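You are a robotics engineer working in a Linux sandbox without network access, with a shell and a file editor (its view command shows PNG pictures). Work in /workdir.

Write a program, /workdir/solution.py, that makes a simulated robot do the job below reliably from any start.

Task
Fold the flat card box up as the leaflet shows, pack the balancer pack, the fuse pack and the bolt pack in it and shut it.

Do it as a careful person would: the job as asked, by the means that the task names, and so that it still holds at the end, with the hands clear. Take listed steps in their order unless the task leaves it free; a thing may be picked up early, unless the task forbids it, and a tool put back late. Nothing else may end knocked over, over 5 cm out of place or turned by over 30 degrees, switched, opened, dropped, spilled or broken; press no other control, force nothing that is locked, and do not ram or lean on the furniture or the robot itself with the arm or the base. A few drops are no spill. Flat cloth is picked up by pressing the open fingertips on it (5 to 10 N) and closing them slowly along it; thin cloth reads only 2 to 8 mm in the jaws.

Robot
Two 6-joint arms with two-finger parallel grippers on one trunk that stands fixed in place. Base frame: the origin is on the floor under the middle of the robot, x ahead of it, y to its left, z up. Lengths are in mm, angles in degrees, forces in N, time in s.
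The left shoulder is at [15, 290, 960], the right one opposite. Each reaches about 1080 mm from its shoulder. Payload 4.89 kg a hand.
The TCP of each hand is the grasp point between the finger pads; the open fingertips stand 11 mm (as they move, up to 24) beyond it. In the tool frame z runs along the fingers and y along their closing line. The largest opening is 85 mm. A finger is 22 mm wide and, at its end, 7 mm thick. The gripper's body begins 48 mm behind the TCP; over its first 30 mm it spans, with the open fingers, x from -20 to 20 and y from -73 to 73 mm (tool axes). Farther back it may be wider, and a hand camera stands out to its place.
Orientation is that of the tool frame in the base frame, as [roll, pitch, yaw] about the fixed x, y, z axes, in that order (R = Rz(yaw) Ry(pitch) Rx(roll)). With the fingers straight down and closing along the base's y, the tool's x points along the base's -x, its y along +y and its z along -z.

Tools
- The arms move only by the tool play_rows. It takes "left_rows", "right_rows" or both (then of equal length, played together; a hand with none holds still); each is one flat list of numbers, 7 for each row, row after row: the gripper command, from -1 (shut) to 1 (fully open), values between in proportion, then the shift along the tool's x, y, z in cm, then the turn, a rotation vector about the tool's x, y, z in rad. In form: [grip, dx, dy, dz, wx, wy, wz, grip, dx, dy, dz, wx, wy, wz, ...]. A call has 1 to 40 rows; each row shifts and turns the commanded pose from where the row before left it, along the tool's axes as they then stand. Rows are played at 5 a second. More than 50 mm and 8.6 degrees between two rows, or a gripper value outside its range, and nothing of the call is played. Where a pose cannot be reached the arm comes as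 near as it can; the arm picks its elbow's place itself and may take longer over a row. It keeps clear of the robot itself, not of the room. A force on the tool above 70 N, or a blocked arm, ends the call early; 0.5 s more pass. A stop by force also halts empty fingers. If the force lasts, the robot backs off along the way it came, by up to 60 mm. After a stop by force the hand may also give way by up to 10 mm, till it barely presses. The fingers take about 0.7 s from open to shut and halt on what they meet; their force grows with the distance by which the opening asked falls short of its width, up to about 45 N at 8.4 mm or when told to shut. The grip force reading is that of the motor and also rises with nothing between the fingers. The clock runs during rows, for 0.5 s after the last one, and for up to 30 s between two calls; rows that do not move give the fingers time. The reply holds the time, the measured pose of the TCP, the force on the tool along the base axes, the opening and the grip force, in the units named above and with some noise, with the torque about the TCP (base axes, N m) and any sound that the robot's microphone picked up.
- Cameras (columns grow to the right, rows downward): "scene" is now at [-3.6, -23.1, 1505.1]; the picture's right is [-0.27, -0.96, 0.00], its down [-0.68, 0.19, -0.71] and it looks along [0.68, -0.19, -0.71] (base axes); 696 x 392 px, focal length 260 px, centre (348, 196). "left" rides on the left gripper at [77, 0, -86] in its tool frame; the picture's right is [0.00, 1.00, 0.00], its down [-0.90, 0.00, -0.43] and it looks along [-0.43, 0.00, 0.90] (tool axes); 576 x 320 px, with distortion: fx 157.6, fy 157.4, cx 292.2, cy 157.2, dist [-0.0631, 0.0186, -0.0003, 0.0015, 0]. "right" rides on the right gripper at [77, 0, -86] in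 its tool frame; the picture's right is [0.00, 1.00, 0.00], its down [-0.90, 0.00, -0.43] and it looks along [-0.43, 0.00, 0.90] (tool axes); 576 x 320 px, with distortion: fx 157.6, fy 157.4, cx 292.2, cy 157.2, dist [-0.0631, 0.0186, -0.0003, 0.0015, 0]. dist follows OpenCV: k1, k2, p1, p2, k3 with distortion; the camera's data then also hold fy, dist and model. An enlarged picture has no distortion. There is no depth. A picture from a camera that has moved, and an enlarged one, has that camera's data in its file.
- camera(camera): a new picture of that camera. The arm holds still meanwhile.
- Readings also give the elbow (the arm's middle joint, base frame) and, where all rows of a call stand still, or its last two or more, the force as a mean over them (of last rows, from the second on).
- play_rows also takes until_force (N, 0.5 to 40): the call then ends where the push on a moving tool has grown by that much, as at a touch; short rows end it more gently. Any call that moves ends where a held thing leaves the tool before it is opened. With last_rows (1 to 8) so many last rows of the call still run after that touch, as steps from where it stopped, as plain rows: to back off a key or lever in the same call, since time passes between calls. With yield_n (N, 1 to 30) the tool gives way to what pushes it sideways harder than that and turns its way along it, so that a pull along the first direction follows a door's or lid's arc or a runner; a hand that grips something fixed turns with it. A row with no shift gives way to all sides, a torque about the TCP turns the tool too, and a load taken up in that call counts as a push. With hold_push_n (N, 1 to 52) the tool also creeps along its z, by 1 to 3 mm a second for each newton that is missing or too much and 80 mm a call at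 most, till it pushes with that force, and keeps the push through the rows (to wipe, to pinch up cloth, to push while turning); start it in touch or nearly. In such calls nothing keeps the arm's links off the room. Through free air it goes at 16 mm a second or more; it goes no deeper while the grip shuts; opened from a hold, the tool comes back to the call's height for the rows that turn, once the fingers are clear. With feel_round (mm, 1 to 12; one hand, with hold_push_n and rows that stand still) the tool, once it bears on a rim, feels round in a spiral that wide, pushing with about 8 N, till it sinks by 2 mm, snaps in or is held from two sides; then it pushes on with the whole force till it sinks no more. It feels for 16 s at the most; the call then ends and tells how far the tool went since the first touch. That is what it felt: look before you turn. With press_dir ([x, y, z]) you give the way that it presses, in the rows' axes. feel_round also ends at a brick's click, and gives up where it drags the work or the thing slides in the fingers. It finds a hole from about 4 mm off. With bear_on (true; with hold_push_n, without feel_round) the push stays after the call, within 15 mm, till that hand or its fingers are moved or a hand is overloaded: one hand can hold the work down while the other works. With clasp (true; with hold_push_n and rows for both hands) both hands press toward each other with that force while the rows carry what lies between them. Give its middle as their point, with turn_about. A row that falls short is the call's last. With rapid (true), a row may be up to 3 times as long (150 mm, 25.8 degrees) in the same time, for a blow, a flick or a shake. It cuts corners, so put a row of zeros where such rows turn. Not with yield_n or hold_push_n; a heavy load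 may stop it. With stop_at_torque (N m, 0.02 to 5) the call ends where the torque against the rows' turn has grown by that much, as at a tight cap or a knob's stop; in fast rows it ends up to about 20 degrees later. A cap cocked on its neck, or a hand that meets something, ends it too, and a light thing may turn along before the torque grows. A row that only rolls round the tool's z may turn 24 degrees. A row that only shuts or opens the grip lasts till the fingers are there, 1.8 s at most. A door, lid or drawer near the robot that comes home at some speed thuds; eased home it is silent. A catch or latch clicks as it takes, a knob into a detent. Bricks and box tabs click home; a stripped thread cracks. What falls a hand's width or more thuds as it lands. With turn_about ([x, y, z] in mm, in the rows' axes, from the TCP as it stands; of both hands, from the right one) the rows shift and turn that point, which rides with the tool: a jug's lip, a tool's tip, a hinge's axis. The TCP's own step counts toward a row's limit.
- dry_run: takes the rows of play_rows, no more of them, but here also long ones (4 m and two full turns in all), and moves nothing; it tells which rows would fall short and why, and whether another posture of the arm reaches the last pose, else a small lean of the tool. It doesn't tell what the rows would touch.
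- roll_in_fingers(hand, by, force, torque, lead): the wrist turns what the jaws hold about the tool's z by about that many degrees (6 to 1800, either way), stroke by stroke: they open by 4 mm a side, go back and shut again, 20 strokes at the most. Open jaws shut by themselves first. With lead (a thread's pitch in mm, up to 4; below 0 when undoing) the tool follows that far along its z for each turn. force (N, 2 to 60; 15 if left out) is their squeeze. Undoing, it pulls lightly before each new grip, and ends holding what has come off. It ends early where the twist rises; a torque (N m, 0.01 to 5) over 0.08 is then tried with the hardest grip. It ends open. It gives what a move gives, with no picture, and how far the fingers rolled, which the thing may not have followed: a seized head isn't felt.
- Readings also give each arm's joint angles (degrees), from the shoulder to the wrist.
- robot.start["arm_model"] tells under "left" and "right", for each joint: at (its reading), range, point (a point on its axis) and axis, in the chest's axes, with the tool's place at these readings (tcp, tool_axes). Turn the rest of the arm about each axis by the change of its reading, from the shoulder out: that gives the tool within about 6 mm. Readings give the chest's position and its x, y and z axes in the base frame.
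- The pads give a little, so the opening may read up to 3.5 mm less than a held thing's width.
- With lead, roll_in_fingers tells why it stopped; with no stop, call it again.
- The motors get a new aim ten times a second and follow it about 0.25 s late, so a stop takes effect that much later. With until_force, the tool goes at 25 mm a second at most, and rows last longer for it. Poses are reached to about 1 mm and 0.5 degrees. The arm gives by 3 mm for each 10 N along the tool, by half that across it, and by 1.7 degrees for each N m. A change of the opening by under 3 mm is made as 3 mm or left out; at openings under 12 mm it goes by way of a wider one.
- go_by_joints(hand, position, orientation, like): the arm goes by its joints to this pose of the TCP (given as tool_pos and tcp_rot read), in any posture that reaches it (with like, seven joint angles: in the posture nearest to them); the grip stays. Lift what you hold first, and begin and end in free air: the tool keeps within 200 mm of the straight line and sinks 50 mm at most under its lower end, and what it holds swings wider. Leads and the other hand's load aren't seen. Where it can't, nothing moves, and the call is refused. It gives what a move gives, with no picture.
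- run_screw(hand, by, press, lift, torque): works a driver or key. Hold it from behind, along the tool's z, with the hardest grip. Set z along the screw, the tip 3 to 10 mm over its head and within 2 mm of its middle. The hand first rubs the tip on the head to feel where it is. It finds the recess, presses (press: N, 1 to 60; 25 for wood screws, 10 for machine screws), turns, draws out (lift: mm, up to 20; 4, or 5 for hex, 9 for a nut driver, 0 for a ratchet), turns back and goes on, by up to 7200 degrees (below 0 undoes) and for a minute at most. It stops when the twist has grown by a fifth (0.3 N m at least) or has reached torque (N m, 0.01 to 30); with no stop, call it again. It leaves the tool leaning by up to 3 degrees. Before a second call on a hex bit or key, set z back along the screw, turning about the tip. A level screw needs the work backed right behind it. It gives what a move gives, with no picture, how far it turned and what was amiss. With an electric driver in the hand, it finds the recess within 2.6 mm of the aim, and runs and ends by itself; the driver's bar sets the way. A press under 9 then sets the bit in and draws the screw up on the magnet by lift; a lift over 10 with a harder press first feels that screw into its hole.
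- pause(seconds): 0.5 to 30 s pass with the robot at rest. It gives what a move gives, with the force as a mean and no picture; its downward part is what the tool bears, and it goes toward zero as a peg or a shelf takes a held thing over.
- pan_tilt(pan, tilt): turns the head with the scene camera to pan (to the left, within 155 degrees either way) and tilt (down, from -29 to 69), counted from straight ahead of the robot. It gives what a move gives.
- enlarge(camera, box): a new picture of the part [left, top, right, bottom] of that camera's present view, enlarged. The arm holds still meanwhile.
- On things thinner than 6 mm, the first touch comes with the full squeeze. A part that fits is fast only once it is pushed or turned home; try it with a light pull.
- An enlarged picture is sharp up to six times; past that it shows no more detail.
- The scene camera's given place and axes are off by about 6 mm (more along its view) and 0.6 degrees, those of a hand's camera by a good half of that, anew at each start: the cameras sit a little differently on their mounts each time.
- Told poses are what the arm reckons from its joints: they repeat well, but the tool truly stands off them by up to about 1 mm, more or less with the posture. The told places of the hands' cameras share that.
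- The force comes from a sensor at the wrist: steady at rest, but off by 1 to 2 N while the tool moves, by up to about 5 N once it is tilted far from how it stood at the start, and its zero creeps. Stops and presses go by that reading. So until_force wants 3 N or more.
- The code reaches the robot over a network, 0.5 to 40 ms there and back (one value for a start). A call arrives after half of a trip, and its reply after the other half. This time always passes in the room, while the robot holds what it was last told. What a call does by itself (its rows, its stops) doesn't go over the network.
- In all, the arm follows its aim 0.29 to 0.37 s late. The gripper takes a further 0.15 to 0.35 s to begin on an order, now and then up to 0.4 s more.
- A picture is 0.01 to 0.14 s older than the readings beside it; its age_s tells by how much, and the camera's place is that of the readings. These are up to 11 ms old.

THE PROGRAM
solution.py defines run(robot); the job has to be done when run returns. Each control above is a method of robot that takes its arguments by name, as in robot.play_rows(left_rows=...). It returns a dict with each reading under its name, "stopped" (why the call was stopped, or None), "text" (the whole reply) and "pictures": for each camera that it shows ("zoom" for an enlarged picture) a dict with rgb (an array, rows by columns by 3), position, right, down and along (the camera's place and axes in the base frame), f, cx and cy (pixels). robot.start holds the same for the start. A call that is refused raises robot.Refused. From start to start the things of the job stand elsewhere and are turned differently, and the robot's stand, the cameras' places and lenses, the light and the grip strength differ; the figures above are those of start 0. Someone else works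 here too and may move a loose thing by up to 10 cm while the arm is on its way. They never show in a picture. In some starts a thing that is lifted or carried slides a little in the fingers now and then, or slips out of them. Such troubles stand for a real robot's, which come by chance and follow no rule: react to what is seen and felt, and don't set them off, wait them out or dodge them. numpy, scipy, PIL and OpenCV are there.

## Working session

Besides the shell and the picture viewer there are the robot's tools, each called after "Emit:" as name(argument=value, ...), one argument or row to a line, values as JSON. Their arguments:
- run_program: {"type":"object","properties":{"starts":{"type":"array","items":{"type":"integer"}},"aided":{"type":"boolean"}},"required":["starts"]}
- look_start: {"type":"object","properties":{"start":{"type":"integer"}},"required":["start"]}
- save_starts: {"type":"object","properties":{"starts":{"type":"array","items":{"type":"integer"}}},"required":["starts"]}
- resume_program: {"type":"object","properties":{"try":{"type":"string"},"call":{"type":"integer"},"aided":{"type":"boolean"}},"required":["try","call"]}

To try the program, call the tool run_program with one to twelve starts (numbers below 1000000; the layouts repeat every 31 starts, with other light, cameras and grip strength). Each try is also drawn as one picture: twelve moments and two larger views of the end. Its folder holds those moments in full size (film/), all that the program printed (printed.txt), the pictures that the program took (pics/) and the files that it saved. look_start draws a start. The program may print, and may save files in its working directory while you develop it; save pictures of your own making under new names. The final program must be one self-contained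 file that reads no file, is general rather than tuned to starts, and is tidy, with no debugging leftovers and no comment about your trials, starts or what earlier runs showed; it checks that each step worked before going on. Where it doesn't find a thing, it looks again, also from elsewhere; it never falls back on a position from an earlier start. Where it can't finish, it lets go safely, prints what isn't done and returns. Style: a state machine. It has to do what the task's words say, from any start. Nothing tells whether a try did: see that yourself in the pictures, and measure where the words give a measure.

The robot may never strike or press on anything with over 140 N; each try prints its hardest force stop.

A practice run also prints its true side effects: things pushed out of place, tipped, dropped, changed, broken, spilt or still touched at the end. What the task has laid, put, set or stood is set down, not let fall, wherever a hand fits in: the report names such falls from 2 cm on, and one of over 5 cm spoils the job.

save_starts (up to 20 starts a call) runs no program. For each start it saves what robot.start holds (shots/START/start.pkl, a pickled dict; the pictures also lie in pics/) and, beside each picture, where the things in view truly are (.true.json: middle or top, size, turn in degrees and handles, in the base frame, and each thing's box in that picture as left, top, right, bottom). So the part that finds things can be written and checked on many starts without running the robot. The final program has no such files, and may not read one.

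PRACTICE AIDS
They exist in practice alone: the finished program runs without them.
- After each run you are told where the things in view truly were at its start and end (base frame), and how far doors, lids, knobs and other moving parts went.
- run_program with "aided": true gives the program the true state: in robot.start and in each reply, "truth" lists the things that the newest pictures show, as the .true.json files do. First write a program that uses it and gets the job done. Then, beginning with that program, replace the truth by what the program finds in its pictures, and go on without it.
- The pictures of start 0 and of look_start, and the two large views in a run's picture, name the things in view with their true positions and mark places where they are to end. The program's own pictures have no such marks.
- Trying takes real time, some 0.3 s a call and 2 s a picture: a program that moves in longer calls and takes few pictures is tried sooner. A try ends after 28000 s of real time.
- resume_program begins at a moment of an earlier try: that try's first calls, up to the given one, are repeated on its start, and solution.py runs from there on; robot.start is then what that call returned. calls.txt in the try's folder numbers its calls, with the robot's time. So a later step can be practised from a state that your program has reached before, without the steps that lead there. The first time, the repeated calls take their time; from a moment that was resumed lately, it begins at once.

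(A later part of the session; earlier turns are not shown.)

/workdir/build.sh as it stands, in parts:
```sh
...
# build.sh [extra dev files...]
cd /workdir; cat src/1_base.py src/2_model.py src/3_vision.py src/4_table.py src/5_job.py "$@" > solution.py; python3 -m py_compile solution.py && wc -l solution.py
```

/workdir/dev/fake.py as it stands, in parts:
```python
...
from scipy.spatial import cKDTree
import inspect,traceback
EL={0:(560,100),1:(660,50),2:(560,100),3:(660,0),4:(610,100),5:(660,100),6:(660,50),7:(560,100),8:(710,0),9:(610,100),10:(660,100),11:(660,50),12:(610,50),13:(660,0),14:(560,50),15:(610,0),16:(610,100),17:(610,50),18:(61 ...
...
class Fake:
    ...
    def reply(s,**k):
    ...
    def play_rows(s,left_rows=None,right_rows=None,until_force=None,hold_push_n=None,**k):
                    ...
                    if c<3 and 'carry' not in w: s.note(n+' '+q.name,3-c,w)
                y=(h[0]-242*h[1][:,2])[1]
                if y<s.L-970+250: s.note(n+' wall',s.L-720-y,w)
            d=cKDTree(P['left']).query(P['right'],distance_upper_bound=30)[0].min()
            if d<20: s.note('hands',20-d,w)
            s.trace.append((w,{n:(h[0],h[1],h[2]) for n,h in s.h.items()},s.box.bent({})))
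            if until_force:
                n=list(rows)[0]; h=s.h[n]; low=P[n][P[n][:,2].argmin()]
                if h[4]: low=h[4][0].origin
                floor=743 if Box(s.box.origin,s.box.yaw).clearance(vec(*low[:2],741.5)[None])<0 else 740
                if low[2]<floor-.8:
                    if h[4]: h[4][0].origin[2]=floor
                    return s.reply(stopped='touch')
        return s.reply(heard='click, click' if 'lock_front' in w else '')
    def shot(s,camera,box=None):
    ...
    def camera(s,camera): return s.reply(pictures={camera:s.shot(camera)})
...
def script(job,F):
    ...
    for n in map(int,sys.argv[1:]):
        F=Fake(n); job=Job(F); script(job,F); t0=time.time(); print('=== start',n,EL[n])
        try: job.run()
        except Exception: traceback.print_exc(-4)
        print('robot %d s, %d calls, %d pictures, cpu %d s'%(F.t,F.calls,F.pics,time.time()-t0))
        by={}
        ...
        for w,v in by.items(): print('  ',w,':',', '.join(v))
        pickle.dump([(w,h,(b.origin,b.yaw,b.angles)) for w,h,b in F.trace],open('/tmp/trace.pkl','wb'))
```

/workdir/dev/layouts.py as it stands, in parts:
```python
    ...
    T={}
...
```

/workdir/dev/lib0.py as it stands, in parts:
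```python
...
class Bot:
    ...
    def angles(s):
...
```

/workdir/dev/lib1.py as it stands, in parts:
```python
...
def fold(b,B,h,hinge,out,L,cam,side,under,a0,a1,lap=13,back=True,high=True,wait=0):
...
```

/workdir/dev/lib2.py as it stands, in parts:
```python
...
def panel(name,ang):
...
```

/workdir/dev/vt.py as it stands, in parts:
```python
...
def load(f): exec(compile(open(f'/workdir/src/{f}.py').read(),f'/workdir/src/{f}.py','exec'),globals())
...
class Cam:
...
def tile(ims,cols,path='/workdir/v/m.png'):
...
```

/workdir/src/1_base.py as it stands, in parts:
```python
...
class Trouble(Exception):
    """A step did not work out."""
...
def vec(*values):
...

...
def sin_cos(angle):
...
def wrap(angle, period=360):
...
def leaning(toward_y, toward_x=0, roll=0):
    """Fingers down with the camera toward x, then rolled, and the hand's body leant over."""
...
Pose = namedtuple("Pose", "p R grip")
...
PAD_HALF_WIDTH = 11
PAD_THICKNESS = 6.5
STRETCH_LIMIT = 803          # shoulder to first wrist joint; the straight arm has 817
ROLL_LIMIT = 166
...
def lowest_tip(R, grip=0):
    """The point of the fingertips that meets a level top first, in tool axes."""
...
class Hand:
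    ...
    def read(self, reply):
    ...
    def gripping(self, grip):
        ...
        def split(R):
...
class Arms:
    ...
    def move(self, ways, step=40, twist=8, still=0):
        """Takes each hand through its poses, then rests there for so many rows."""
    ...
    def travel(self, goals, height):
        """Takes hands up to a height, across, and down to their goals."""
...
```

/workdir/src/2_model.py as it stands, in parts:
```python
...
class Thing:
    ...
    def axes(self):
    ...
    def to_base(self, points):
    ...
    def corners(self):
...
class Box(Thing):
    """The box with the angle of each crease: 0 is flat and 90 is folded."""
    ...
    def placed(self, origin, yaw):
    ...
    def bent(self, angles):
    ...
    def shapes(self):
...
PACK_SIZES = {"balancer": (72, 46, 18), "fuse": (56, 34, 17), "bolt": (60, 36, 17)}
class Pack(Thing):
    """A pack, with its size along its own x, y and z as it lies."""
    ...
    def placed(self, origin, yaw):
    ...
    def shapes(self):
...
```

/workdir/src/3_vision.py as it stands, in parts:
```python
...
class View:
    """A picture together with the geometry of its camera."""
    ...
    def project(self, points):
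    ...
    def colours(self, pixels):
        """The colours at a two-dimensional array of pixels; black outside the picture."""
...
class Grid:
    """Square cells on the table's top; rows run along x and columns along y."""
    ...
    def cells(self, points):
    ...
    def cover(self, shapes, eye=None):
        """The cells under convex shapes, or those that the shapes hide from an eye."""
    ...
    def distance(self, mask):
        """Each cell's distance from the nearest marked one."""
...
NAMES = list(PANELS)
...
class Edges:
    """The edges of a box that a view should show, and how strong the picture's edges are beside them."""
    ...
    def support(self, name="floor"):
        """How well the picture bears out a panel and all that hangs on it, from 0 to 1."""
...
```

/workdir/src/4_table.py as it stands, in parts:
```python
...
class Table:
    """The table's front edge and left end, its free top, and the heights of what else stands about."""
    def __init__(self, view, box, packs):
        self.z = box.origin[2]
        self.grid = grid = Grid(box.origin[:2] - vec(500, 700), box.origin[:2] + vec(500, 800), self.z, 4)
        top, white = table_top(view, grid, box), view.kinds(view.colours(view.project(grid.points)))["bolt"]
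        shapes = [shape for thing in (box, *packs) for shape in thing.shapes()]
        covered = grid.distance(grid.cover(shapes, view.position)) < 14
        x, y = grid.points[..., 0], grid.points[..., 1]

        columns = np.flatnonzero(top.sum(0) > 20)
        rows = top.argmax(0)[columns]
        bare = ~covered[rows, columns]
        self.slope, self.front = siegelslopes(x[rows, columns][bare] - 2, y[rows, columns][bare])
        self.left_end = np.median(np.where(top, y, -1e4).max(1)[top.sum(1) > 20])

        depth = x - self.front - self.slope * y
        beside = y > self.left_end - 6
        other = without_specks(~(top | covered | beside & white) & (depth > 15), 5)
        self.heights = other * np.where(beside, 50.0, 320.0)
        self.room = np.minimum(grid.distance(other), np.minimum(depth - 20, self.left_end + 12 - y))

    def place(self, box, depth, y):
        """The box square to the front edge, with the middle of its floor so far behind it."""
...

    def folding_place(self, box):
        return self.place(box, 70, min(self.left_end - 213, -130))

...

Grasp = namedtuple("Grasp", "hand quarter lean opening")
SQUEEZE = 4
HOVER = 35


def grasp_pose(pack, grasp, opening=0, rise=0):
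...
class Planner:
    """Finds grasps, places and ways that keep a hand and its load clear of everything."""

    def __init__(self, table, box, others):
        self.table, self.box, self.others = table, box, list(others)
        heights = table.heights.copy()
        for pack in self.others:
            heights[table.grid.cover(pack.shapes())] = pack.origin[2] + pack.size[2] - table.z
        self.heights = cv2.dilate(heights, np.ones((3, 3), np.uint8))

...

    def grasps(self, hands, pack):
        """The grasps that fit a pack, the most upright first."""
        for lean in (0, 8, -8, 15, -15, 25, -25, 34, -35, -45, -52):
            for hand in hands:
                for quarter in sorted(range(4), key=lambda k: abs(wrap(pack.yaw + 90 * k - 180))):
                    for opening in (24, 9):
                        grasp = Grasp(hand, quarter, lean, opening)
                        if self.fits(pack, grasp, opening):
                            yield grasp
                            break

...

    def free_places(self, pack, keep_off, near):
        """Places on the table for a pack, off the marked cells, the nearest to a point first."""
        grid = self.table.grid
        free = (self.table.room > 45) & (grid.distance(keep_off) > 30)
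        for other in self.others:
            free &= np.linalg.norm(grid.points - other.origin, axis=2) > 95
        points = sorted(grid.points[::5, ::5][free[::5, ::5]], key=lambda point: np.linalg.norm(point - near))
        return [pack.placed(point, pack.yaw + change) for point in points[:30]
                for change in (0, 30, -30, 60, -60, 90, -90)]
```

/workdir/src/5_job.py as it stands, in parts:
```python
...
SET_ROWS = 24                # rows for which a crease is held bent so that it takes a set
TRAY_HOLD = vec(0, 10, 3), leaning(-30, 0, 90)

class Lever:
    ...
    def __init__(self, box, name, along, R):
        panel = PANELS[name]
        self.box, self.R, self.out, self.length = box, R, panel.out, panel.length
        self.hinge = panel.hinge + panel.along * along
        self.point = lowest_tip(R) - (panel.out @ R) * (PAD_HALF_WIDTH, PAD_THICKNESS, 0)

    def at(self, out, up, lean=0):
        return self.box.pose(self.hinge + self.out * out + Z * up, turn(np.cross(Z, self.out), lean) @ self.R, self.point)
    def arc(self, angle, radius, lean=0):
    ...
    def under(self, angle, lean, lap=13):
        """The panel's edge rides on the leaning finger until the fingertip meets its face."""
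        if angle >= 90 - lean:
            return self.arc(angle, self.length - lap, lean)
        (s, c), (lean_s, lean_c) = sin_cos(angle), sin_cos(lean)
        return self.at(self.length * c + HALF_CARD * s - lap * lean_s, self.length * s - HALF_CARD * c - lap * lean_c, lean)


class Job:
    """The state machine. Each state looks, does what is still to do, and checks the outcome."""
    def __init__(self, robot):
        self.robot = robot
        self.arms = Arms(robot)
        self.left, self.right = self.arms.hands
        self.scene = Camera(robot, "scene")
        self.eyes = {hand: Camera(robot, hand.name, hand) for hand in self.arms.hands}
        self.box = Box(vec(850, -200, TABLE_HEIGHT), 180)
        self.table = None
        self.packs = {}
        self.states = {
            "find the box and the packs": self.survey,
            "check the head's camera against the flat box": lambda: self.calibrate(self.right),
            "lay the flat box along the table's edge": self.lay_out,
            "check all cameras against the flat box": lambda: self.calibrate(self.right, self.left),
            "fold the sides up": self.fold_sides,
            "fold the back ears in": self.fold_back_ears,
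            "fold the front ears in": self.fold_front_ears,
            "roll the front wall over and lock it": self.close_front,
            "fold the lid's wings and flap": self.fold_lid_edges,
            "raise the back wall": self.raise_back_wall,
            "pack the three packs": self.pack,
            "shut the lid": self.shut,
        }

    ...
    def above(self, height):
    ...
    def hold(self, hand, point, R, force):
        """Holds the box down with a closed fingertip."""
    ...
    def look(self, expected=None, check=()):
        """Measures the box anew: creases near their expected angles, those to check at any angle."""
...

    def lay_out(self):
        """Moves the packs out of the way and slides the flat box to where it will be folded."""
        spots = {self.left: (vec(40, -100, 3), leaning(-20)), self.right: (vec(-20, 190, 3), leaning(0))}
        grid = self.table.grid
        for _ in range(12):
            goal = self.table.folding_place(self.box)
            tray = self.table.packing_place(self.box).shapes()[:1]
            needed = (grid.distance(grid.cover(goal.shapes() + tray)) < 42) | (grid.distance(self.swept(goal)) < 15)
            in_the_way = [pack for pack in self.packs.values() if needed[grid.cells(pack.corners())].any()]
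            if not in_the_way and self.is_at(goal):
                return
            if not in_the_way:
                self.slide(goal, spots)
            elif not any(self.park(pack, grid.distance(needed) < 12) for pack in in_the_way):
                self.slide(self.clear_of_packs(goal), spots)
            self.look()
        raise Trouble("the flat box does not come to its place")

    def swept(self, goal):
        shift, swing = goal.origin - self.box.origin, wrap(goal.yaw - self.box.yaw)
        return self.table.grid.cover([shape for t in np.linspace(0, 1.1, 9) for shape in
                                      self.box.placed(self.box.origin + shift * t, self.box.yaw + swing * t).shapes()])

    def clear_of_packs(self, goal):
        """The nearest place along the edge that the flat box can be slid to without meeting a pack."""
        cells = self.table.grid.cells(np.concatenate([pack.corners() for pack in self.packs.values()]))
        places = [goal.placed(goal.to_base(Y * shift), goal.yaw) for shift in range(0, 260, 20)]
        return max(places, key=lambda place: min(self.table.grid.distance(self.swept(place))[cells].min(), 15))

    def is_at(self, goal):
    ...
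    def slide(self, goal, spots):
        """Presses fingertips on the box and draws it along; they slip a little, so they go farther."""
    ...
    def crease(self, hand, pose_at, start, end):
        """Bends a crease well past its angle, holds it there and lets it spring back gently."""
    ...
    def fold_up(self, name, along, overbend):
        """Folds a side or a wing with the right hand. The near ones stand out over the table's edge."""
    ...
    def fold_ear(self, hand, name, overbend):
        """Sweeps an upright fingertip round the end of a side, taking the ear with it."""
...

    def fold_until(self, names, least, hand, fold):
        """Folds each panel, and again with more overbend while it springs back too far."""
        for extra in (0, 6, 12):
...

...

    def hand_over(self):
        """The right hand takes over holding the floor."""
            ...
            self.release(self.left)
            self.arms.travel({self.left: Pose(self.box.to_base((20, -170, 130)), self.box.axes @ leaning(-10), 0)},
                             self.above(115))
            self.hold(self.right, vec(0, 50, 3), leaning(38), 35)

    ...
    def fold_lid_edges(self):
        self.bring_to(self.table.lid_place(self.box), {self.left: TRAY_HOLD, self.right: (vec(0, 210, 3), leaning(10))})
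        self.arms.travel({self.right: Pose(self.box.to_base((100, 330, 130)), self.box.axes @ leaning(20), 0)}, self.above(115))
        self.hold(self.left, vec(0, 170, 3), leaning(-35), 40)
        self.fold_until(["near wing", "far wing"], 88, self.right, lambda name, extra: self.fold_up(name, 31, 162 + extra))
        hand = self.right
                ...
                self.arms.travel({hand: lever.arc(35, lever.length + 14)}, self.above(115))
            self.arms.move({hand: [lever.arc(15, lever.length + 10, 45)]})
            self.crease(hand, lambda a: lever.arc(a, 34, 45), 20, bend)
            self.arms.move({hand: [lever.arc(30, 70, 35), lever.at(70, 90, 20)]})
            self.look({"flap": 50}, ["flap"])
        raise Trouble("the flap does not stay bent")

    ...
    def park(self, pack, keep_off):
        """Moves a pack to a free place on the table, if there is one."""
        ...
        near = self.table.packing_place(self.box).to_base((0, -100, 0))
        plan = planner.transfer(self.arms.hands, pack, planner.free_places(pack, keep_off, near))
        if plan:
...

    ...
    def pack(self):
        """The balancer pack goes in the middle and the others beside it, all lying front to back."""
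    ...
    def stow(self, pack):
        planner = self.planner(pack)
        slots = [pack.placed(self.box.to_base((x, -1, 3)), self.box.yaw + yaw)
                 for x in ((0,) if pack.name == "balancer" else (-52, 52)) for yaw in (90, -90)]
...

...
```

```bash
cd /workdir && cat > dev/spy.py <<'EOF'


# ======== development wrapper (not part of the final program)
import pickle, inspect, traceback, time as _time
np.set_printoptions(precision=1, suppress=True, linewidth=200)
RESUME = None
TRUE_NAME = {n: 'flat card box ' + n.replace('near', 'right').replace('far', 'left').replace('wing', 'lid wing').replace('flap', 'lid flap') for n in NAMES}
SHORT = {n: ''.join(w[0] for w in n.split()) if ' ' in n else n for n in NAMES}
SHORT['far wing'] = 'fW'; SHORT['near wing'] = 'nW'
class Spy:
    def __init__(s, robot):
        s.r = robot; s.start = robot.start; s.Refused = robot.Refused; s.n = 0; s.t = 0; s.T = {}; s.f = open('log.txt', 'w'); s.g = open('moves.txt', 'w'); s.data = []
        if RESUME:
            s.start = dict(robot.start); s.start['pictures'] = {c: robot.camera(camera=c)['pictures'][c] for c in ('scene', 'left', 'right')}; s.n = RESUME['call'] + 3
    def say(s, *a): print(f'{s.n}', *a, file=s.f, flush=True)
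    def where(s):
        f = inspect.currentframe(); out = []
        while f:
            if (f.f_code.co_name in vars(Job) or f.f_code.co_name in ('feel', 'travel', 'bear', 'lift')) and f.f_code.co_name != 'run': out.append(f.f_code.co_name)
            f = f.f_back
        return '/'.join(out[2::-1])
    def __getattr__(s, name):
        def call(**k):
            r = getattr(s.r, name)(**k); s.n += 1; s.t = r.get('time_s', 0)
            if r.get('pictures'): s.T = {t['name']: t for t in r.get('truth') or []}; s.pic = list(r['pictures'].values())[0]
            if name == 'play_rows':
                print(s.n, s.where(), *[f"{h[0].upper()}{'*' if k.get(h + '_rows') else ''} {np.round(r[h + '_tool_pos']).astype(int)} w{r[h + '_gripper_width']:.1f} F{np.round(r[h + '_ft_force']).astype(int)}" for h in ('left', 'right')],
                      r.get('heard') or '', (r['stopped'] or '')[:110], file=s.g, flush=True)
                if r.get('heard'): s.say('   heard', r['heard'], s.where())
                if r['stopped'] and 'until_force' not in k: s.say('   STOP', r['stopped'][:150], s.where())
            return r
        return call
def spy_on(job, S):
    def wrap_method(name, report, before=None):
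        f = getattr(job, name)
        def g(*a, **k):
            if before: before(*a, **k)
            try: r = f(*a, **k)
            except Trouble as e:
                S.say('  ', name, 'FAILED', e); report(None, *a, **k); raise
            report(r, *a, **k); return r
        setattr(job, name, g)
    def pose_error():
        b = job.box; t = S.T.get('flat card box')
        return f'{b.origin[:2]} {b.yaw:.1f}' + (f" err {b.origin[:2] - t['centre'][:2]} {wrap(b.yaw - t['yaw']):.1f}" + (f" TILT {t['tilt']}" if t['tilt'] else '') if t else '')
    before = {}
    def looked(r, expected=None, check=(), **k):
        names = list(dict.fromkeys([*(expected or {}), *check])); b = job.box
        true = {n: S.T[TRUE_NAME[n]]['now'] for n in NAMES if TRUE_NAME[n] in S.T}
        names += [n for n in true if n not in names and abs(true[n] - b.angles[n]) > 6]
        S.say('  look', pose_error(), f's{Edges(View(job.scene, S.pic), b, 5).support():.2f}', *[f"{SHORT[n]} {b.angles[n]:.0f}" + (f"({true[n]:.0f})" if n in true else '') for n in names])
        S.data.append(dict(kind='look', call=S.n, pic=S.pic, error=job.scene.error.copy(), warmth=job.scene.table_warmth, before=before['box'], after=dump(b), expected=expected, check=check, true=true, T=S.T))
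    dump = lambda b: (b.origin.copy(), b.yaw, dict(b.angles))
    wrap_method('look', looked, lambda *a, **k: before.update(box=dump(job.box)))
    def show(p):
        t = p and S.T.get(p.name + ' pack')
        return p and f'{p.name} {p.origin} {p.yaw:.0f} {p.size if p.size != PACK_SIZES[p.name] else ""}' + (f" err {p.origin + Z * p.size[2] / 2 - t['centre']} {wrap(p.yaw - t['yaw'], 180):.0f}" if t else '')
    def spotted(r, hand, pack, reach):
        S.say('  spot', hand.name, show(r) or ('NONE, guess ' + show(pack)))
        S.data.append(dict(kind='spot', call=S.n, pic=S.pic, error=job.eyes[hand].error.copy(), warmth=job.eyes[hand].table_warmth, guess=(pack.name, pack.origin, pack.yaw, pack.size), reach=reach, T=S.T, hand=(hand.p, hand.R, hand.width)))
    wrap_method('spot', spotted)
    wrap_method('look_into_box', lambda r: S.say('  inside', r and [show(p) for p in r.values()]))
    wrap_method('carry', lambda *a: 0, lambda p, g, q: S.say('  carry', show(p), g.hand.name, g[1:], '->', q.origin, round(q.yaw)))
    wrap_method('slide', lambda *a, **k: 0, lambda g, *a, **k: S.say('  slide ->', g.origin[:2], round(g.yaw, 1)))
    def snapshot(state):
        return dict(kind='state', state=state, call=S.n, box=dump(job.box), packs={k: (p.origin, p.yaw, p.size) for k, p in job.packs.items()},
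                    cams={c.name: (c.error.copy(), c.table_warmth) for c in (job.scene, *job.eyes.values())},
                    table=job.table and {**vars(job.table), 'grid': vars(job.table.grid)}, corners=getattr(job, 'table_corners', None),
                    hands={h.name: (h.bearing, h.aim.grip) for h in job.arms.hands})
    for state, f in list(job.states.items()):
        def g(state=state, f=f):
            S.say(f'== {state}  t={S.t:.0f}'); S.data.append(snapshot(state))
            try: f()
            except Exception as e:
                S.say('  TROUBLE', e, '@', S.where()); raise
            if 'camera' in state or 'find' in state:
                S.say('  box', pose_error(), f'z {job.box.origin[2]:.1f} E {job.table.front - 200 * job.table.slope:.1f} slope {np.degrees(job.table.slope):.1f} L {job.table.left_end:.0f}')
        job.states[state] = g
def restore(job, d):
    job.box = Box(*d['box']); job.packs = {k: Pack(k, *v) for k, v in d['packs'].items()}; job.table_corners = d['corners']
    for c in (job.scene, *job.eyes.values()): c.error, c.table_warmth = d['cams'][c.name]
    job.table = Table.__new__(Table); vars(job.table).update(d['table']); job.table.grid = Grid.__new__(Grid); vars(job.table.grid).update(d['table']['grid'])
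    for h in job.arms.hands: h.bearing = d['hands'][h.name][0]; h.aim = h.gripping(d['hands'][h.name][1])
    names = list(job.states); job.states = {k: job.states[k] for k in names[names.index(d['state']):][:d.get('count', 99)]}
def run(robot):
    S = Spy(robot); job = Job(S); spy_on(job, S); t0 = _time.process_time()
    if RESUME: restore(job, RESUME)
    try: job.run()
    except Exception: S.say(traceback.format_exc(-3)); print('CRASH')
    S.say(f'== end t={S.t:.0f} cpu={_time.process_time() - t0:.0f}')
    pickle.dump(S.data, open('data.pkl', 'wb'))
EOF
python3 - <<'EOF'
p='/workdir/dev/fake.py'; s=open(p).read()
s=s.replace("F=Fake(n); job=Job(F); script(job,F);","F=Fake(n); S=Spy(F); job=Job(S); script(job,F); spy_on(job,S);")
s=s.replace("import inspect,traceback","import inspect,traceback,os; os.chdir('/tmp'); exec(open('/workdir/dev/spy.py').read())")
open(p,'w').write(s)
EOF
timeout 500 python3 dev/fake.py 9 >/dev/null; head -75 /tmp/log.txt | cut -c1-200
```

```text
0 == find the box and the packs  t=0
6   box [ 740.  -272.6] 183.1 z 738.4 E 610.0 slope 0.0 L 99
6 == check the head's camera against the flat box  t=0
16   box [ 740.7 -273.1] 183.0 z 738.4 E 610.7 slope 0.0 L 99
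16 == lay the flat box along the table's edge  t=0
16   carry bolt [787.   64.  738.4] 139  right (0, 0, 24) -> [ 900.7 -573.1  738.4] 139
19   spot right bolt [786.   66.  738.4] 137 
24   spot right bolt [ 901.7 -573.1  771. ] 138 
29   spot right bolt [ 899.7 -573.1  738.4] 140 
30   look [ 740.8 -273.1] 183.0 s0.98
30   slide -> [ 680.7 -130. ] 180.0
37   look [ 684.8 -140.1] 180.3 s0.99
37 == check all cameras against the flat box  t=0
57   box [ 684.7 -139.6] 180.4 z 738.4 E 610.7 slope 0.0 L 96
57 == fold the sides up  t=0
58   look [ 684.5 -139.6] 180.4 s0.99 ns 1 fs 0
60   look [ 684.5 -139.6] 180.4 s0.99
78   look [ 685.1 -139.6] 180.4 s0.99 ns 82 fs 81
78 == fold the back ears in  t=0
90   look [ 685.1 -139.5] 180.3 s0.99 fbe 95 nbe 94
90 == fold the front ears in  t=0
94   look [ 685.1 -139.5] 180.3 s0.99
108   look [ 685.1 -139.6] 180.4 s0.99 ffe 85 nfe 85
108 == roll the front wall over and lock it  t=0
113   look [ 685.2 -139.5] 180.3 s0.99 wt 25 iw 11
119    heard click, click close_front/lock_front/lift
120    heard click, click close_front/lock_front
121    heard click, click close_front/lock_front
122    heard click, click close_front/lock_front
123    heard click, click close_front/lock_front
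124    heard click, click close_front/lock_front
125    heard click, click close_front/lock_front
126   look [ 685.8 -139.4] 180.1 s0.98 ns 89 fs 89 nfe 88 ffe 84 fw 88
126 == fold the lid's wings and flap  t=0
126   slide -> [667.7 -61.8] 180.0
133   look [668.9 -67.4] 180.1 s0.97
136   look [668.9 -67.4] 180.1 s0.97
154   look [669.3 -67.6] 180.1 s0.97 nW 91 fW 91
163   look [669.5 -67.7] 180.1 s0.98 flap 50
163 == raise the back wall  t=0
166   look [669.5 -67.7] 180.1 s0.97
174   look [669.2 -67.4] 180.2 s0.98 bw 46 lid 2
174   slide -> [710.7 -61.8] 180.0
182   look [708.3 -62.2] 180.0 s0.97
182 == pack the three packs  t=0
183   look [708.3 -62.1] 180.0 s0.98
183   carry balancer [1003.    16.   738.4] 147  left (0, 34, 24) -> [708.3 -61.1 741.4] 90
188   spot left balancer [1006.    15.   738.4] 147 
193   spot left balancer [708.3 -61.1 814.9] 90 
198   spot left balancer [708.3 -62.1 741.4] 90 
199   look [708.3 -62.1] 180.0 s0.98
199   carry fuse [975.  -87.  738.4] 173  right (0, 25, 24) -> [844.7  60.4 738.4] 173
204   spot right fuse [976.  -87.  738.4] 173 
209   spot right fuse [845.7  60.4 768.3] 173 
214   spot right fuse [846.7  60.4 738.4] 173 
215   look [708.3 -62.1] 180.0 s0.98
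215   carry fuse [846.7  60.4 738.4] 173  left (1, 0, 24) -> [760.3 -61.1 741.4] 270
220   spot left fuse [841.7  63.4 738.4] 173 
226   spot left fuse [760.3 -60.1 819.2] 88 
231   spot left fuse [762.3 -61.1 741.4] 92 
232   look [708.3 -62.1] 180.0 s0.98
232   carry bolt [ 900.  -572.   738.4] 137  right (0, 0, 24) -> [864.7   0.4 738.4] 137
237   spot right bolt [ 900.  -573.   738.4] 140 
242   spot right bolt [864.7   0.4 816. ] 137 
247   spot right bolt [864.7   0.4 738.4] 137 
248   look [708.3 -62.1] 180.0 s0.98
248   carry bolt [864.7   0.4 738.4] 137  left (0, 0, 24) -> [844.7  60.4 738.4] 137
253   spot left bolt [865.7   0.4 738.4] 137 
258   spot left bolt [844.7  60.4 771. ] 137 
263   spot left bolt [845.7  59.4 738.4] 137 
264   look [708.3 -62.1] 180.0 s0.98
264   carry bolt [845.7  59.4 738.4] 137  left (0, 0, 24) -> [844.7  60.4 738.4] 137
267   spot left bolt [845.7  59.4 738.4] 136 
272   spot left bolt [844.7  60.4 771. ] 138 
277   spot left bolt [844.7  60.4 738.4] 136 
```

```bash
cd /workdir && python3 - <<'EOF'
p='src/5_job.py'; s=open(p).read()
s=s.replace("self.box.to_base((x, -1, 3))","self.box.to_base((x, 1, 3))")
open(p,'w').write(s)
p='src/4_table.py'; s=open(p).read()
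s=s.replace("""        self.table, self.box, self.others = table, box, list(others)
""","""        self.table, self.others = table, list(others)
        self.box = box.bent({name: min(angle, 87) for name, angle in box.angles.items() if "back ear" in name})
""").replace('''keep a hand and its load clear of everything."""''','''keep a hand and its load clear of everything; the back ears give a little."""''')
open(p,'w').write(s)
p='dev/fake.py'; s=open(p).read()
s=s.replace("if 'lock_front' in w else","if w.endswith('lock_front') and s.h['right'][0][2]<805 else")
s=s.replace("                    return s.reply(stopped='touch')","                    h[0]=h[0]+Z*(floor-.8-low[2]); return s.reply(stopped='touch')").replace("if h[4]: low=h[4][0].origin","if h[4]: low=h[4][0].origin.copy()")
s=s.replace("        by={}","        print('  ',' | '.join(re.sub(r' +',' ',re.sub(r'\\.\\d*| 7[34]\\d[. \\d]*\\]','',l.split('carry')[1].strip())) for l in open('/tmp/log.txt') if '  carry' in l)[:600]); by={}").replace("import inspect,","import re,inspect,")
s=s.replace("os.chdir('/tmp')","os.makedirs('/tmp/f%s'%sys.argv[1],exist_ok=True); os.chdir('/tmp/f%s'%sys.argv[1])").replace("'/tmp/log.txt'","'log.txt'").replace("'/tmp/trace.pkl'","'trace.pkl'")
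open(p,'w').write(s)
EOF
export OMP_NUM_THREADS=1 OPENBLAS_NUM_THREADS=1; (timeout 550 python3 dev/fake.py 0 1 2 3 4 > /tmp/a.txt 2>&1 &  timeout 550 python3 dev/fake.py 5 6 7 8 9 > /tmp/b.txt 2>&1; wait); cat /tmp/a.txt /tmp/b.txt | cut -c1-640
```

```text
=== start 0 (560, 100)
The box is folded, packed and shut.
robot 579 s, 226 calls, 66 pictures, cpu 17 s
   bolt [716 -8 140 left (0, 15, 24) -> [971 63 170 | balancer [889 -6 140 left (0, 8, 24) -> [656 -62 270 | fuse [934 -94 147 right (0, 8, 24) -> [812 29 147 | fuse [811 29 147 left (1, 0, 24) -> [708 -62 270 | bolt [970 64 -9 left (2, 15, 24) -> [812 29 -9 | bolt [973 64 -8 left (2, 25, 24) -> [812 29 -8 | bolt [812 28 172 left (1, 0, 24) -> [604 -62 270
   close_front/lock_front : hands 18
   fold_lid_edges/bring_to/slide : left box 4
   raise_back_wall/bring_to/slide : left box 4
   pack/stow/carry/set_down : left box 1
   shut/tip_lid_over : right box 4
   shut/tuck_flap : left box 3
=== start 1 (660, 50)
Could not pack the three packs: the packs do not come to lie in the box
Could not pack the three packs: the packs do not come to lie in the box
Could not pack the three packs: the packs do not come to lie in the box
Could not pack the three packs: the packs do not come to lie in the box
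Not done: pack the three packs; shut the lid
robot 1217 s, 739 calls, 269 pictures, cpu 50 s
   fuse [878 -76 12 left (2, 15, 24) -> [939 -2 -18 | bolt [814 -11 -6 right (2, 8, 24) -> [ 959 -202 -6 | fuse [939 -2 161 right (1, 25, 24) -> [812 -87 90 | balancer [1020 -111 94 right (1, 25, 24) -> [928 7 124 | balancer [928 7 124 left (0, 15, 24) -> [928 7 124 | balancer [928 6 124 left (0, 15, 24) -> [928 7 124 | balancer [928 6 124 left (0, 15, 24) -> [928 7 124 | balancer [928 6 124 left (0, 15, 24) -> [928 7 124 | balancer [928 6 124 left (0, 15, 24) -> [928 7 124 | balancer [928 6 124 left (0, 15, 24) -> [928 7 124 | balancer [928 6 124 left (0, 15, 24) -> [928 7 124 | balancer [928 6 
   lay_out/slide : left stretch 813
   close_front/lock_front : hands 18
   fold_lid_edges/bring_to/slide : left box 4
   raise_back_wall/bring_to/slide : left box 4
   let_go : left stretch 818
   let_go/stand_clear/go : left stretch 818
=== start 2 (560, 100)
The box is folded, packed and shut.
robot 579 s, 226 calls, 64 pictures, cpu 16 s
   balancer [640 29 23 left (2, 0, 24) -> [854 62 23 | fuse [762 38 114 right (1, 0, 24) -> [874 -37 114 | balancer [855 63 24 left (2, 0, 24) -> [658 -62 270 | fuse [873 -37 113 right (1, 0, 24) -> [710 -62 270 | bolt [ 915 -129 108 right (0, 8, 24) -> [811 49 108 | bolt [811 49 108 left (1, 0, 24) -> [606 -62 270
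   close_front/lock_front : hands 18
   fold_lid_edges/bring_to/slide : left box 4
   raise_back_wall/bring_to/slide : left box 4
   pack/stow/carry/pick_up : left shirt 3
   pack/park/carry/pick_up : right leaflet 7
   pack/park/carry/set_down : right leaflet 3
   pack/stow/carry/set_down : left box 0
   shut/tip_lid_over : right box 4
   shut/tuck_flap : left box 3
=== start 3 (660, 0)
The box is folded, packed and shut.
robot 543 s, 214 calls, 63 pictures, cpu 17 s
   fuse [ 895 -151 142 right (0, 15, 24) -> [942 -37 172 | bolt [ 771 -127 118 right (1, 15, 24) -> [1002 -217 88 | balancer [1030 -114 -2 right (2, 34, 24) -> [ 759 -113 270 | fuse [942 -37 -8 right (3, 25, 24) -> [ 811 -113 270 | bolt [ 989 -215 89 (60, 17, 36) right (1, 15, 24) -> [ 707 -113 90 | bolt [1002 -217 88 right (1, 15, 24) -> [ 707 -113 90
   close_front/lock_front : hands 18
   fold_lid_edges/bring_to/slide : left box 4
   raise_back_wall/bring_to/slide : left box 4
   shut/tip_lid_over : right box 4
   shut/tuck_flap : left box 3
=== start 4 (610, 100)
The box is folded, packed and shut.
robot 552 s, 213 calls, 60 pictures, cpu 16 s
   fuse [696 -25 127 right (1, 8, 24) -> [ 931 -124 127 | bolt [845 24 76 left (1, 0, 24) -> [891 56 76 | balancer [960 -14 13 right (2, 25, 24) -> [707 -62 270 | fuse [ 932 -124 127 right (1, 15, 9) -> [759 -62 270 | bolt [891 56 72 left (1, 0, 24) -> [655 -62 270
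   close_front/lock_front : hands 18
   fold_lid_edges/bring_to/slide : left box 4
   raise_back_wall/bring_to/slide : left box 4
   pack/stow/carry/pick_up : left shirt 3
   pack/stow/carry/set_down : left box 1
   shut/tip_lid_over : right box 4
   shut/tuck_flap : left box 3
=== start 5 (660, 100)
Could not pack the three packs: no hand gets at the fuse pack
Could not pack the three packs: no hand gets at the fuse pack
Could not pack the three packs: no hand gets at the fuse pack
Could not pack the three packs: no hand gets at the fuse pack
Not done: pack the three packs; shut the lid
robot 524 s, 213 calls, 65 pictures, cpu 20 s
   balancer [902 -21 27 left (2, 15, 24) -> [942 46 -3 | fuse [754 8 71 right (1, 25, 24) -> [982 -53 101 | bolt [848 61 24 right (2, 8, 24) -> [ 962 -153 24 | balancer [941 46 -3 left (2, 15, 24) -> [759 -61 270 | bolt [ 962 -154 28 right (2, 8, 24) -> [ 927 -133 58 | bolt [ 927 -134 57 right (1, 8, 24) -> [811 -61 270
   close_front/lock_front : hands 18
   fold_lid_edges/bring_to/slide : left box 4
   raise_back_wall/bring_to/slide : left box 4
   pack/park/carry/set_down : right box 2
   pack/stow/carry/set_down : right box 1
=== start 6 (660, 50)
Could not lay the flat box along the table's edge: the box is not to be seen in the shape that it should have
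Could not lay the flat box along the table's edge: the box is not to be seen in the shape that it should have
Could not lay the flat box along the table's edge: the box is not to be seen in the shape that it should have
Could not lay the flat box along the table's edge: the box is not to be seen in the shape that it should have
Not done: lay the flat box along the table's edge; check all cameras against the flat box; fold the sides up; fold the back ears in; fold the front ears in; roll the front wall over and lock it; fold the lid's wings and flap; raise the back wall; pack the three packs; shut the lid
robot 158 s, 71 calls, 26 pictures, cpu 8 s
   balancer [ 724 -151 57 left (2, 15, 24) -> [946 6 -33 | bolt [779 -12 10 right (2, 34, 24) -> [1066 -134 10
   lay_out/slide : right leaflet 13
=== start 7 (560, 100)
Could not lay the flat box along the table's edge: the box is not to be seen in the shape that it should have
Could not lay the flat box along the table's edge: the box is not to be seen in the shape that it should have
Could not lay the flat box along the table's edge: the box is not to be seen in the shape that it should have
Could not lay the flat box along the table's edge: the box is not to be seen in the shape that it should have
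Not done: lay the flat box along the table's edge; check all cameras against the flat box; fold the sides up; fold the back ears in; fold the front ears in; roll the front wall over and lock it; fold the lid's wings and flap; raise the back wall; pack the three packs; shut the lid
robot 176 s, 83 calls, 30 pictures, cpu 7 s
   balancer [702 14 0 left (2, 0, 24) -> [883 46 0 | fuse [604 32 106 right (1, 0, 24) -> [883 -54 106 | bolt [798 -2 109 left (1, 25, 24) -> [983 46 79
=== start 8 (710, 0)
Could not lay the flat box along the table's edge: the left hand does not reach the box
Could not lay the flat box along the table's edge: the left hand does not reach the box
Could not lay the flat box along the table's edge: the left hand does not reach the box
Could not lay the flat box along the table's edge: the left hand does not reach the box
Not done: lay the flat box along the table's edge; check all cameras against the flat box; fold the sides up; fold the back ears in; fold the front ears in; roll the front wall over and lock it; fold the lid's wings and flap; raise the back wall; pack the three packs; shut the lid
robot 73 s, 36 calls, 14 pictures, cpu 22 s
   balancer [902 -93 82 right (1, 25, 24) -> [993 -46 112 | fuse [ 802 -168 13 right (2, 25, 24) -> [1033 -146 13
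   let_go : right stretch 814
   let_go/stand_clear/go : right stretch 814
=== start 9 (610, 100)
The box is folded, packed and shut.
robot 557 s, 211 calls, 59 pictures, cpu 17 s
   bolt [787 64 139 right (0, 0, 24) -> [ 900 -573 139 | balancer [1003 16 148 left (0, 34, 24) -> [708 -63 90 | bolt [ 903 -573 137 right (1, 8, 24) -> [760 -63 90 | fuse [976 -87 173 right (0, 25, 24) -> [844 60 173 | fuse [846 59 173 left (1, 0, 24) -> [656 -63 270
   close_front/lock_front : hands 18
   fold_lid_edges/bring_to/slide : left box 4
   raise_back_wall/bring_to/slide : left box 4
   pack/stow/carry/set_down : right box 1
   shut/tip_lid_over : right box 4
   shut/tuck_flap : left box 3
```

```bash
cd /workdir && python3 - <<'EOF'
p='src/4_table.py'; s=open(p).read()
a=s.index('    def folding_place'); b=s.index('Grasp = namedtuple')
s=s[:a]+'''    def within_reach(self):
        """How far to the right the left hand gets along the edge while it stays upright."""
        return 420 - math.sqrt(max(900 ** 2 - (self.front + 10) ** 2, 0))

    def folding_place(self, box):
        return self.place(box, 70, np.clip(self.within_reach() - 50, self.left_end - 370, self.left_end - 213))

    def lid_place(self, box, depth=57):
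        return self.place(box, depth, np.clip(self.within_reach() + 10, self.left_end - 260, self.left_end - 100))

    def packing_place(self, box):
        return self.lid_place(box, 100)


'''+s[b:]
s=s.replace("np.minimum(depth - 20, self.left_end + 12 - y))","np.minimum(depth + 10, self.left_end + 22 - y))")
s=s.replace('''    def grasps(self, hands, pack):
        """The grasps that fit a pack, the most upright first."""
        for lean in (0, 8, -8, 15, -15, 25, -25, 34, -35, -45, -52):
            for hand in hands:
                for quarter in sorted(range(4), key=lambda k: abs(wrap(pack.yaw + 90 * k - 180))):
''','''    def grasps(self, hands, pack, leans=LEANS, quarters=range(4)):
        """The grasps that fit a pack, the most upright first."""
        for lean in leans:
            for hand in hands:
                for quarter in sorted(quarters, key=lambda k: abs(wrap(pack.yaw + 90 * k - 180))):
''').replace("HOVER = 35\n","HOVER = 35\nLEANS = 0, 8, -8, 15, -15, 25, -25, 34, -35, -45, -52\n")
a=s.index('    def free_places')
s=s[:a]+'''    def free_places(self, hands, pack, keep_off, near):
        """Places on the table, off the marked cells, where a pack can be taken the way that it goes into the box."""
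        grid = self.table.grid
        free = (self.table.room > 25) & ~keep_off
        for other in self.others:
            free &= grid.distance(grid.cover(other.shapes())) > 22
        points = grid.points[::6, ::6][(grid.distance(~free) > min(pack.size[:2]) / 2)[::6, ::6]]
        points = sorted(points, key=lambda point: np.linalg.norm(point - near) + np.linalg.norm(point - pack.origin) / 2)
        places = (pack.placed(point, pack.yaw + change) for point in points[:120] for change in (0, 30, -30, 60, -60, 90))
        quarters = (0, 2) if pack.name == "balancer" else (1, 3)
        handy = (place for place in places
                 if free[grid.cells(place.corners())].all() and any(self.grasps(hands, place, LEANS[:7], quarters)))
        return [place.placed(place.origin, place.yaw + flip) for place in islice(handy, 60) for flip in (0, 180)]
'''
open(p,'w').write(s)

p='src/5_job.py'; s=open(p).read()
s=s.replace('''        self.point = lowest_tip(R) - (panel.out @ R) * (PAD_HALF_WIDTH, PAD_THICKNESS, 0)
''','''        self.point = lowest_tip(R) - (panel.out @ R) * (PAD_HALF_WIDTH, PAD_THICKNESS, 0)
        self.flare = FINGER_FLARE * abs(panel.out @ R[:, 1])
''').replace('''        if angle >= 90 - lean:
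            return self.arc(angle, self.length - lap, lean)
        (s, c), (lean_s, lean_c) = sin_cos(angle), sin_cos(lean)
''','''        if angle >= 90 - lean + self.flare:
            return self.arc(angle, self.length - lap, lean)
        (s, c), (lean_s, lean_c) = sin_cos(angle), sin_cos(lean - self.flare)
''')
s=s.replace('''            self.arms.move({hand: [lever.arc(15, lever.length + 10, 45)]})
            self.crease(hand, lambda a: lever.arc(a, 34, 45), 20, bend)
            self.arms.move({hand: [lever.arc(30, 70, 35), lever.at(70, 90, 20)]})
''','''            self.arms.move({hand: [lever.at(lever.length + 10, 11, FINGER_FLARE)]})
            self.crease(hand, lambda a: lever.under(a, FINGER_FLARE), 30, bend)
            self.arms.move({hand: [lever.at(60, 30, 20), lever.at(70, 90, 10)]})
''')
a=s.index('    def lay_out(self):'); b=s.index('    def swept(self')
s=s[:a]+'''    def lay_out(self):
        """Moves the packs out of the way and slides the flat box to where it will be folded."""
        grid = self.table.grid
        for _ in range(12):
            goal = self.table.folding_place(self.box)
            needed = self.work_area(goal)
            in_the_way = [pack for pack in self.packs.values() if needed[grid.cells(pack.corners())].any()]
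            if not in_the_way and self.is_at(goal):
                return
            spots = {self.left: (vec(40, -110, 3), leaning(-20)), self.right: (vec(20, 170, 3), leaning(0))}
            if np.linalg.norm((self.box.to_base(spots[self.left][0]) - self.left.shoulder)[:2]) > 1010:
                spots = {self.right: (vec(20, 30, 3), leaning(0))}
            if not in_the_way:
                self.slide(goal, spots)
            elif not any(self.park(pack, grid.distance(needed) < 8) for pack in in_the_way):
                self.slide(self.clear_of_packs(goal), spots)
            self.look()
        raise Trouble("the flat box does not come to its place")

    def work_area(self, goal):
        """The cells that the box will pass over, and those beside it where fingers will come down."""
        grid = self.table.grid
        tray = np.concatenate([goal.shapes()[0], self.table.packing_place(self.box).shapes()[0]])
        fingers = [goal.to_base(line) for line in ([(0, -193, 0), (0, -200, 0)], [(-146, -115, 0), (-146, 115, 0)])]
        fingers.append(self.table.lid_place(self.box).to_base([(-134, 186, 0), (-134, 243, 0)]))
        return (grid.distance(self.swept(goal) | grid.cover([tray])) < 16) | (grid.distance(grid.cover(fingers)) < 40)

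'''+s[b:]
s=s.replace("planner.free_places(pack, keep_off, near)","planner.free_places(self.arms.hands, pack, keep_off, near)")
a=s.index('    def fold_until'); b=s.index('    def hand_over')
s=s[:a]+'''    def fold_until(self, names, least, hand, aside, fold):
        """Folds each panel, and again with more overbend while it springs back too far."""
        for extra in (0, 6, 12):
            short = [name for name in names if self.box.angles[name] < least]
            for name in short:
                fold(name, extra)
            self.step_aside(hand, aside)
            self.look(dict.fromkeys(short, least + 5), names)
            if all(self.box.angles[name] >= least - extra / 3 for name in names):
                return
        raise Trouble(f"the {' and the '.join(names)} did not stay folded")

    def step_aside(self, hand, y):
        self.arms.travel({hand: Pose(self.box.to_base((40, y, 140)), self.box.axes @ leaning(-15 * hand.side), 0)},
                         self.above(115))

    def fold_sides(self):
        names = ["near side", "far side"]
        self.look(check=names)
        self.hold(self.left, *FLOOR_HOLD, 40)
        self.fold_until(names, 76, self.right, 170, lambda name, extra: self.fold_up(name, 35, 152 + extra / 2))

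    def fold_ears(self, names, least, hand, overbend):
        self.fold_until(names, least, hand, -240 * hand.side, lambda name, extra: self.fold_ear(hand, name, overbend + extra))

    def fold_back_ears(self):
        self.hold(self.left, *FLOOR_HOLD, 40)
        self.fold_ears(["far back ear", "near back ear"], 90, self.right, 164)

    def fold_far_front_ear(self):
        self.hold(self.left, vec(50, -115, 3), leaning(-35, 15), 40)
        self.fold_ears(["far front ear"], 78, self.right, 148)

    def fold_near_front_ear(self):
        self.hand_over()
        self.fold_ears(["near front ear"], 78, self.left, 148)

'''+s[b:]
s=s.replace('''            self.arms.travel({self.left: Pose(self.box.to_base((20, -170, 130)), self.box.axes @ leaning(-10), 0)},
                             self.above(115))
''','''            self.step_aside(self.left, -170)
''').replace('''        self.arms.travel({self.right: Pose(self.box.to_base((100, 330, 130)), self.box.axes @ leaning(20), 0)}, self.above(115))
''','''        self.step_aside(self.right, 330)
''').replace('''88, self.right, lambda name''','''88, self.right, 360, lambda name''')
s=s.replace('''            "fold the front ears in": self.fold_front_ears,
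''','''            "fold the far front ear in": self.fold_far_front_ear,
            "fold the near front ear in": self.fold_near_front_ear,
''').replace("TRAY_HOLD =","FLOOR_HOLD = vec(0, -35, 3), leaning(-35)\nTRAY_HOLD =")
open(p,'w').write(s)
p='src/1_base.py'; s=open(p).read()
s=s.replace("STRETCH_LIMIT =","FINGER_FLARE = 28            # how steeply a finger's back spreads from its tip\nSTRETCH_LIMIT =")
open(p,'w').write(s)
EOF
cat > fk.sh <<'EOF'
#!/bin/bash
# fk.sh "a b c" "d e f": fake runs in two processes
cd /workdir; export OMP_NUM_THREADS=1 OPENBLAS_NUM_THREADS=1
timeout 560 python3 dev/fake.py $1 > /tmp/a.txt 2>&1 & timeout 560 python3 dev/fake.py $2 > /tmp/b.txt 2>&1; wait
cat /tmp/a.txt /tmp/b.txt | grep -v '^Not done\|^The box is' | awk '/^===/ || !seen[$0]++' | cut -c1-${3:-420}
EOF
chmod +x fk.sh; python3 - <<'EOF'
p='/workdir/dev/fake.py'; s=open(p).read()
a=s.index("        print('robot %d s"); b=s.index("; by={}")
s=s[:a]+"        print('=== start',n,EL[n],'%d s, cpu %d s;'%(F.t,time.time()-t0),' '.join(l.split()[2][:2]+re.search(r' (l|r)\\w+ \\(\\d, (-?\\d+)',l).expand(r':\\1\\2') for l in open('log.txt') if '  carry' in l)[:150])"+s[b:]
s=s.replace("; print('=== start',n,EL[n])","")
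open(p,'w').write(s)
EOF
./fk.sh "0 1 2 3 4 5 6 7 8 9" "10 11 12 13 14 15 16 17 18 19"
```

```text
=== start 10 (660, 100) 542 s, cpu 14 s; ba:l15 fu:l0 bo:r15 bo:r0
   fold_far_front_ear/fold_ears/fold_until/fold_ear/crease : hands 6
   close_front/lock_front : hands 18
   fold_lid_edges/bring_to/slide : left box 4
   fold_lid_edges : right wall 0
   raise_back_wall/bring_to/slide : left box 4
   pack/stow/carry/go : left stretch 882
   pack/stow/carry/set_down : left box 4, right box 2
   shut/tip_lid_over : right box 4
   shut/tuck_flap : left box 3
=== start 11 (660, 50) 566 s, cpu 23 s; fu:l0 bo:l0 ba:r15 ba:r25 fu:l0 bo:r0
   close_front/roll_front : left fuse 2
   pack/stow/carry/set_down : right box 1
=== start 12 (610, 50) 564 s, cpu 14 s; ba:r15 bo:r-35 fu:l0 fu:l0 bo:r8 bo:r0
   pack/stow/carry/go : right stretch 880
   pack/park/carry/stand_clear/go : right stretch 815
   pack/stow/carry/set_down : right box 3
Could not pack the three packs: no hand gets at the bolt pack
=== start 13 (660, 0) 474 s, cpu 128 s; fu:r0 bo:r0 ba:r15 fu:r0
   lay_out/slide : left stretch 812
Could not pack the three packs: no hand gets at the fuse pack
=== start 14 (560, 50) 443 s, cpu 13 s; ba:l0 bo:l0
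   close_front/roll_front : left balancer 2
   fold_lid_edges : right wall 2
   pack/stow/carry/set_down : left box 4
   let_go : left stretch 825
   let_go/stand_clear/go : left stretch 825
=== start 15 (610, 0) 572 s, cpu 15 s; fu:r0 bo:r0 ba:l34 ba:r34 fu:l0 fu:l25 bo:r0
   pack/stow/carry/go : left stretch 898
Could not pack the three packs: no hand gets at the balancer pack
=== start 16 (610, 100) 475 s, cpu 14 s; fu:l0 bo:l0 ba:r-52
   fold_lid_edges : right wall 4
   pack/stow/carry : left stretch 812
   pack/stow/carry/go : left stretch 812
   pack/stow/carry/set_down : left box 1
   pack/park/carry/go : right leaflet 8
   let_go : right leaflet 11
   let_go/stand_clear/go : right leaflet 3
=== start 17 (610, 50) 542 s, cpu 15 s; ba:l0 fu:r0 bo:r25 bo:r34 bo:l0
=== start 18 (610, 100) 523 s, cpu 15 s; ba:r25 fu:l0 bo:l0
   pack/stow/carry/set_down : right box 4, left box 1
   pack/stow/carry/pick_up : left shirt 1
=== start 19 (660, 100) 542 s, cpu 19 s; fu:l0 ba:l0 fu:l0 bo:r25
   close_front/roll_front : left fuse 1
   fold_lid_edges : right wall 1
   pack/stow/carry/go : left stretch 873
```

```bash
cd /workdir && cat > /tmp/a.py <<'EOF'
exec(open('/workdir/dev/layouts.py').read().split("if __name__")[0])
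ims=[]
for n in (14,16,0,9,12,1):
    s=pickle.load(open(f'/workdir/shots/{n}/start.pkl','rb')); v=View(Cam('scene'),s['pictures']['scene'])
    g=Grid((800,-420),(1250,120),740,1.2); ims.append(v.colours(v.project(g.points)).astype(np.uint8)[::-1,::-1])
tile(ims,3)
# leaflet slope from the wide picture of start 10: corners (px)
log=pickle.load(open('/workdir/runs/036_start10/log.pkl','rb')); v=View(Cam('scene'),log[0][1]); p=v.picture
ray=lambda u,w: v.axes@vec((u-p['cx'])/v.f,(w-392-p['cy'])/v.f,1)
foot=[v.position+r*(740-v.position[2])/r[2] for r in (ray(371,626),ray(450,626))]; print(foot)
r=ray(452,570); print(v.position+r*(foot[1][1]-v.position[1])/r[1])
r=ray(371,569.5); print(v.position+r*(foot[0][1]-v.position[1])/r[1])
EOF
python3 /tmp/a.py; tail -5 /tmp/f0/log.txt | cut -c1-200
```

```text
[array([1037.82, -131.18,  740.  ]), array([1034.39, -549.68,  740.  ])]
[1152.   -549.68 1011.5 ]
[1170.85 -131.18 1007.39]
778   look [ 806.7 -112. ] 180.0 s0.98
778   carry fuse [ 782.  -387.6  739.7] 160  right (0, 0, 24) -> [ 783.  -388.6  739.7] 160
781   spot right fuse [ 782.  -387.6  739.7] 160 
786   spot right fuse [ 784.  -389.6  772. ] 160 
791   spot right fuse [ 782.  -387.6  739.7] 160 
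```

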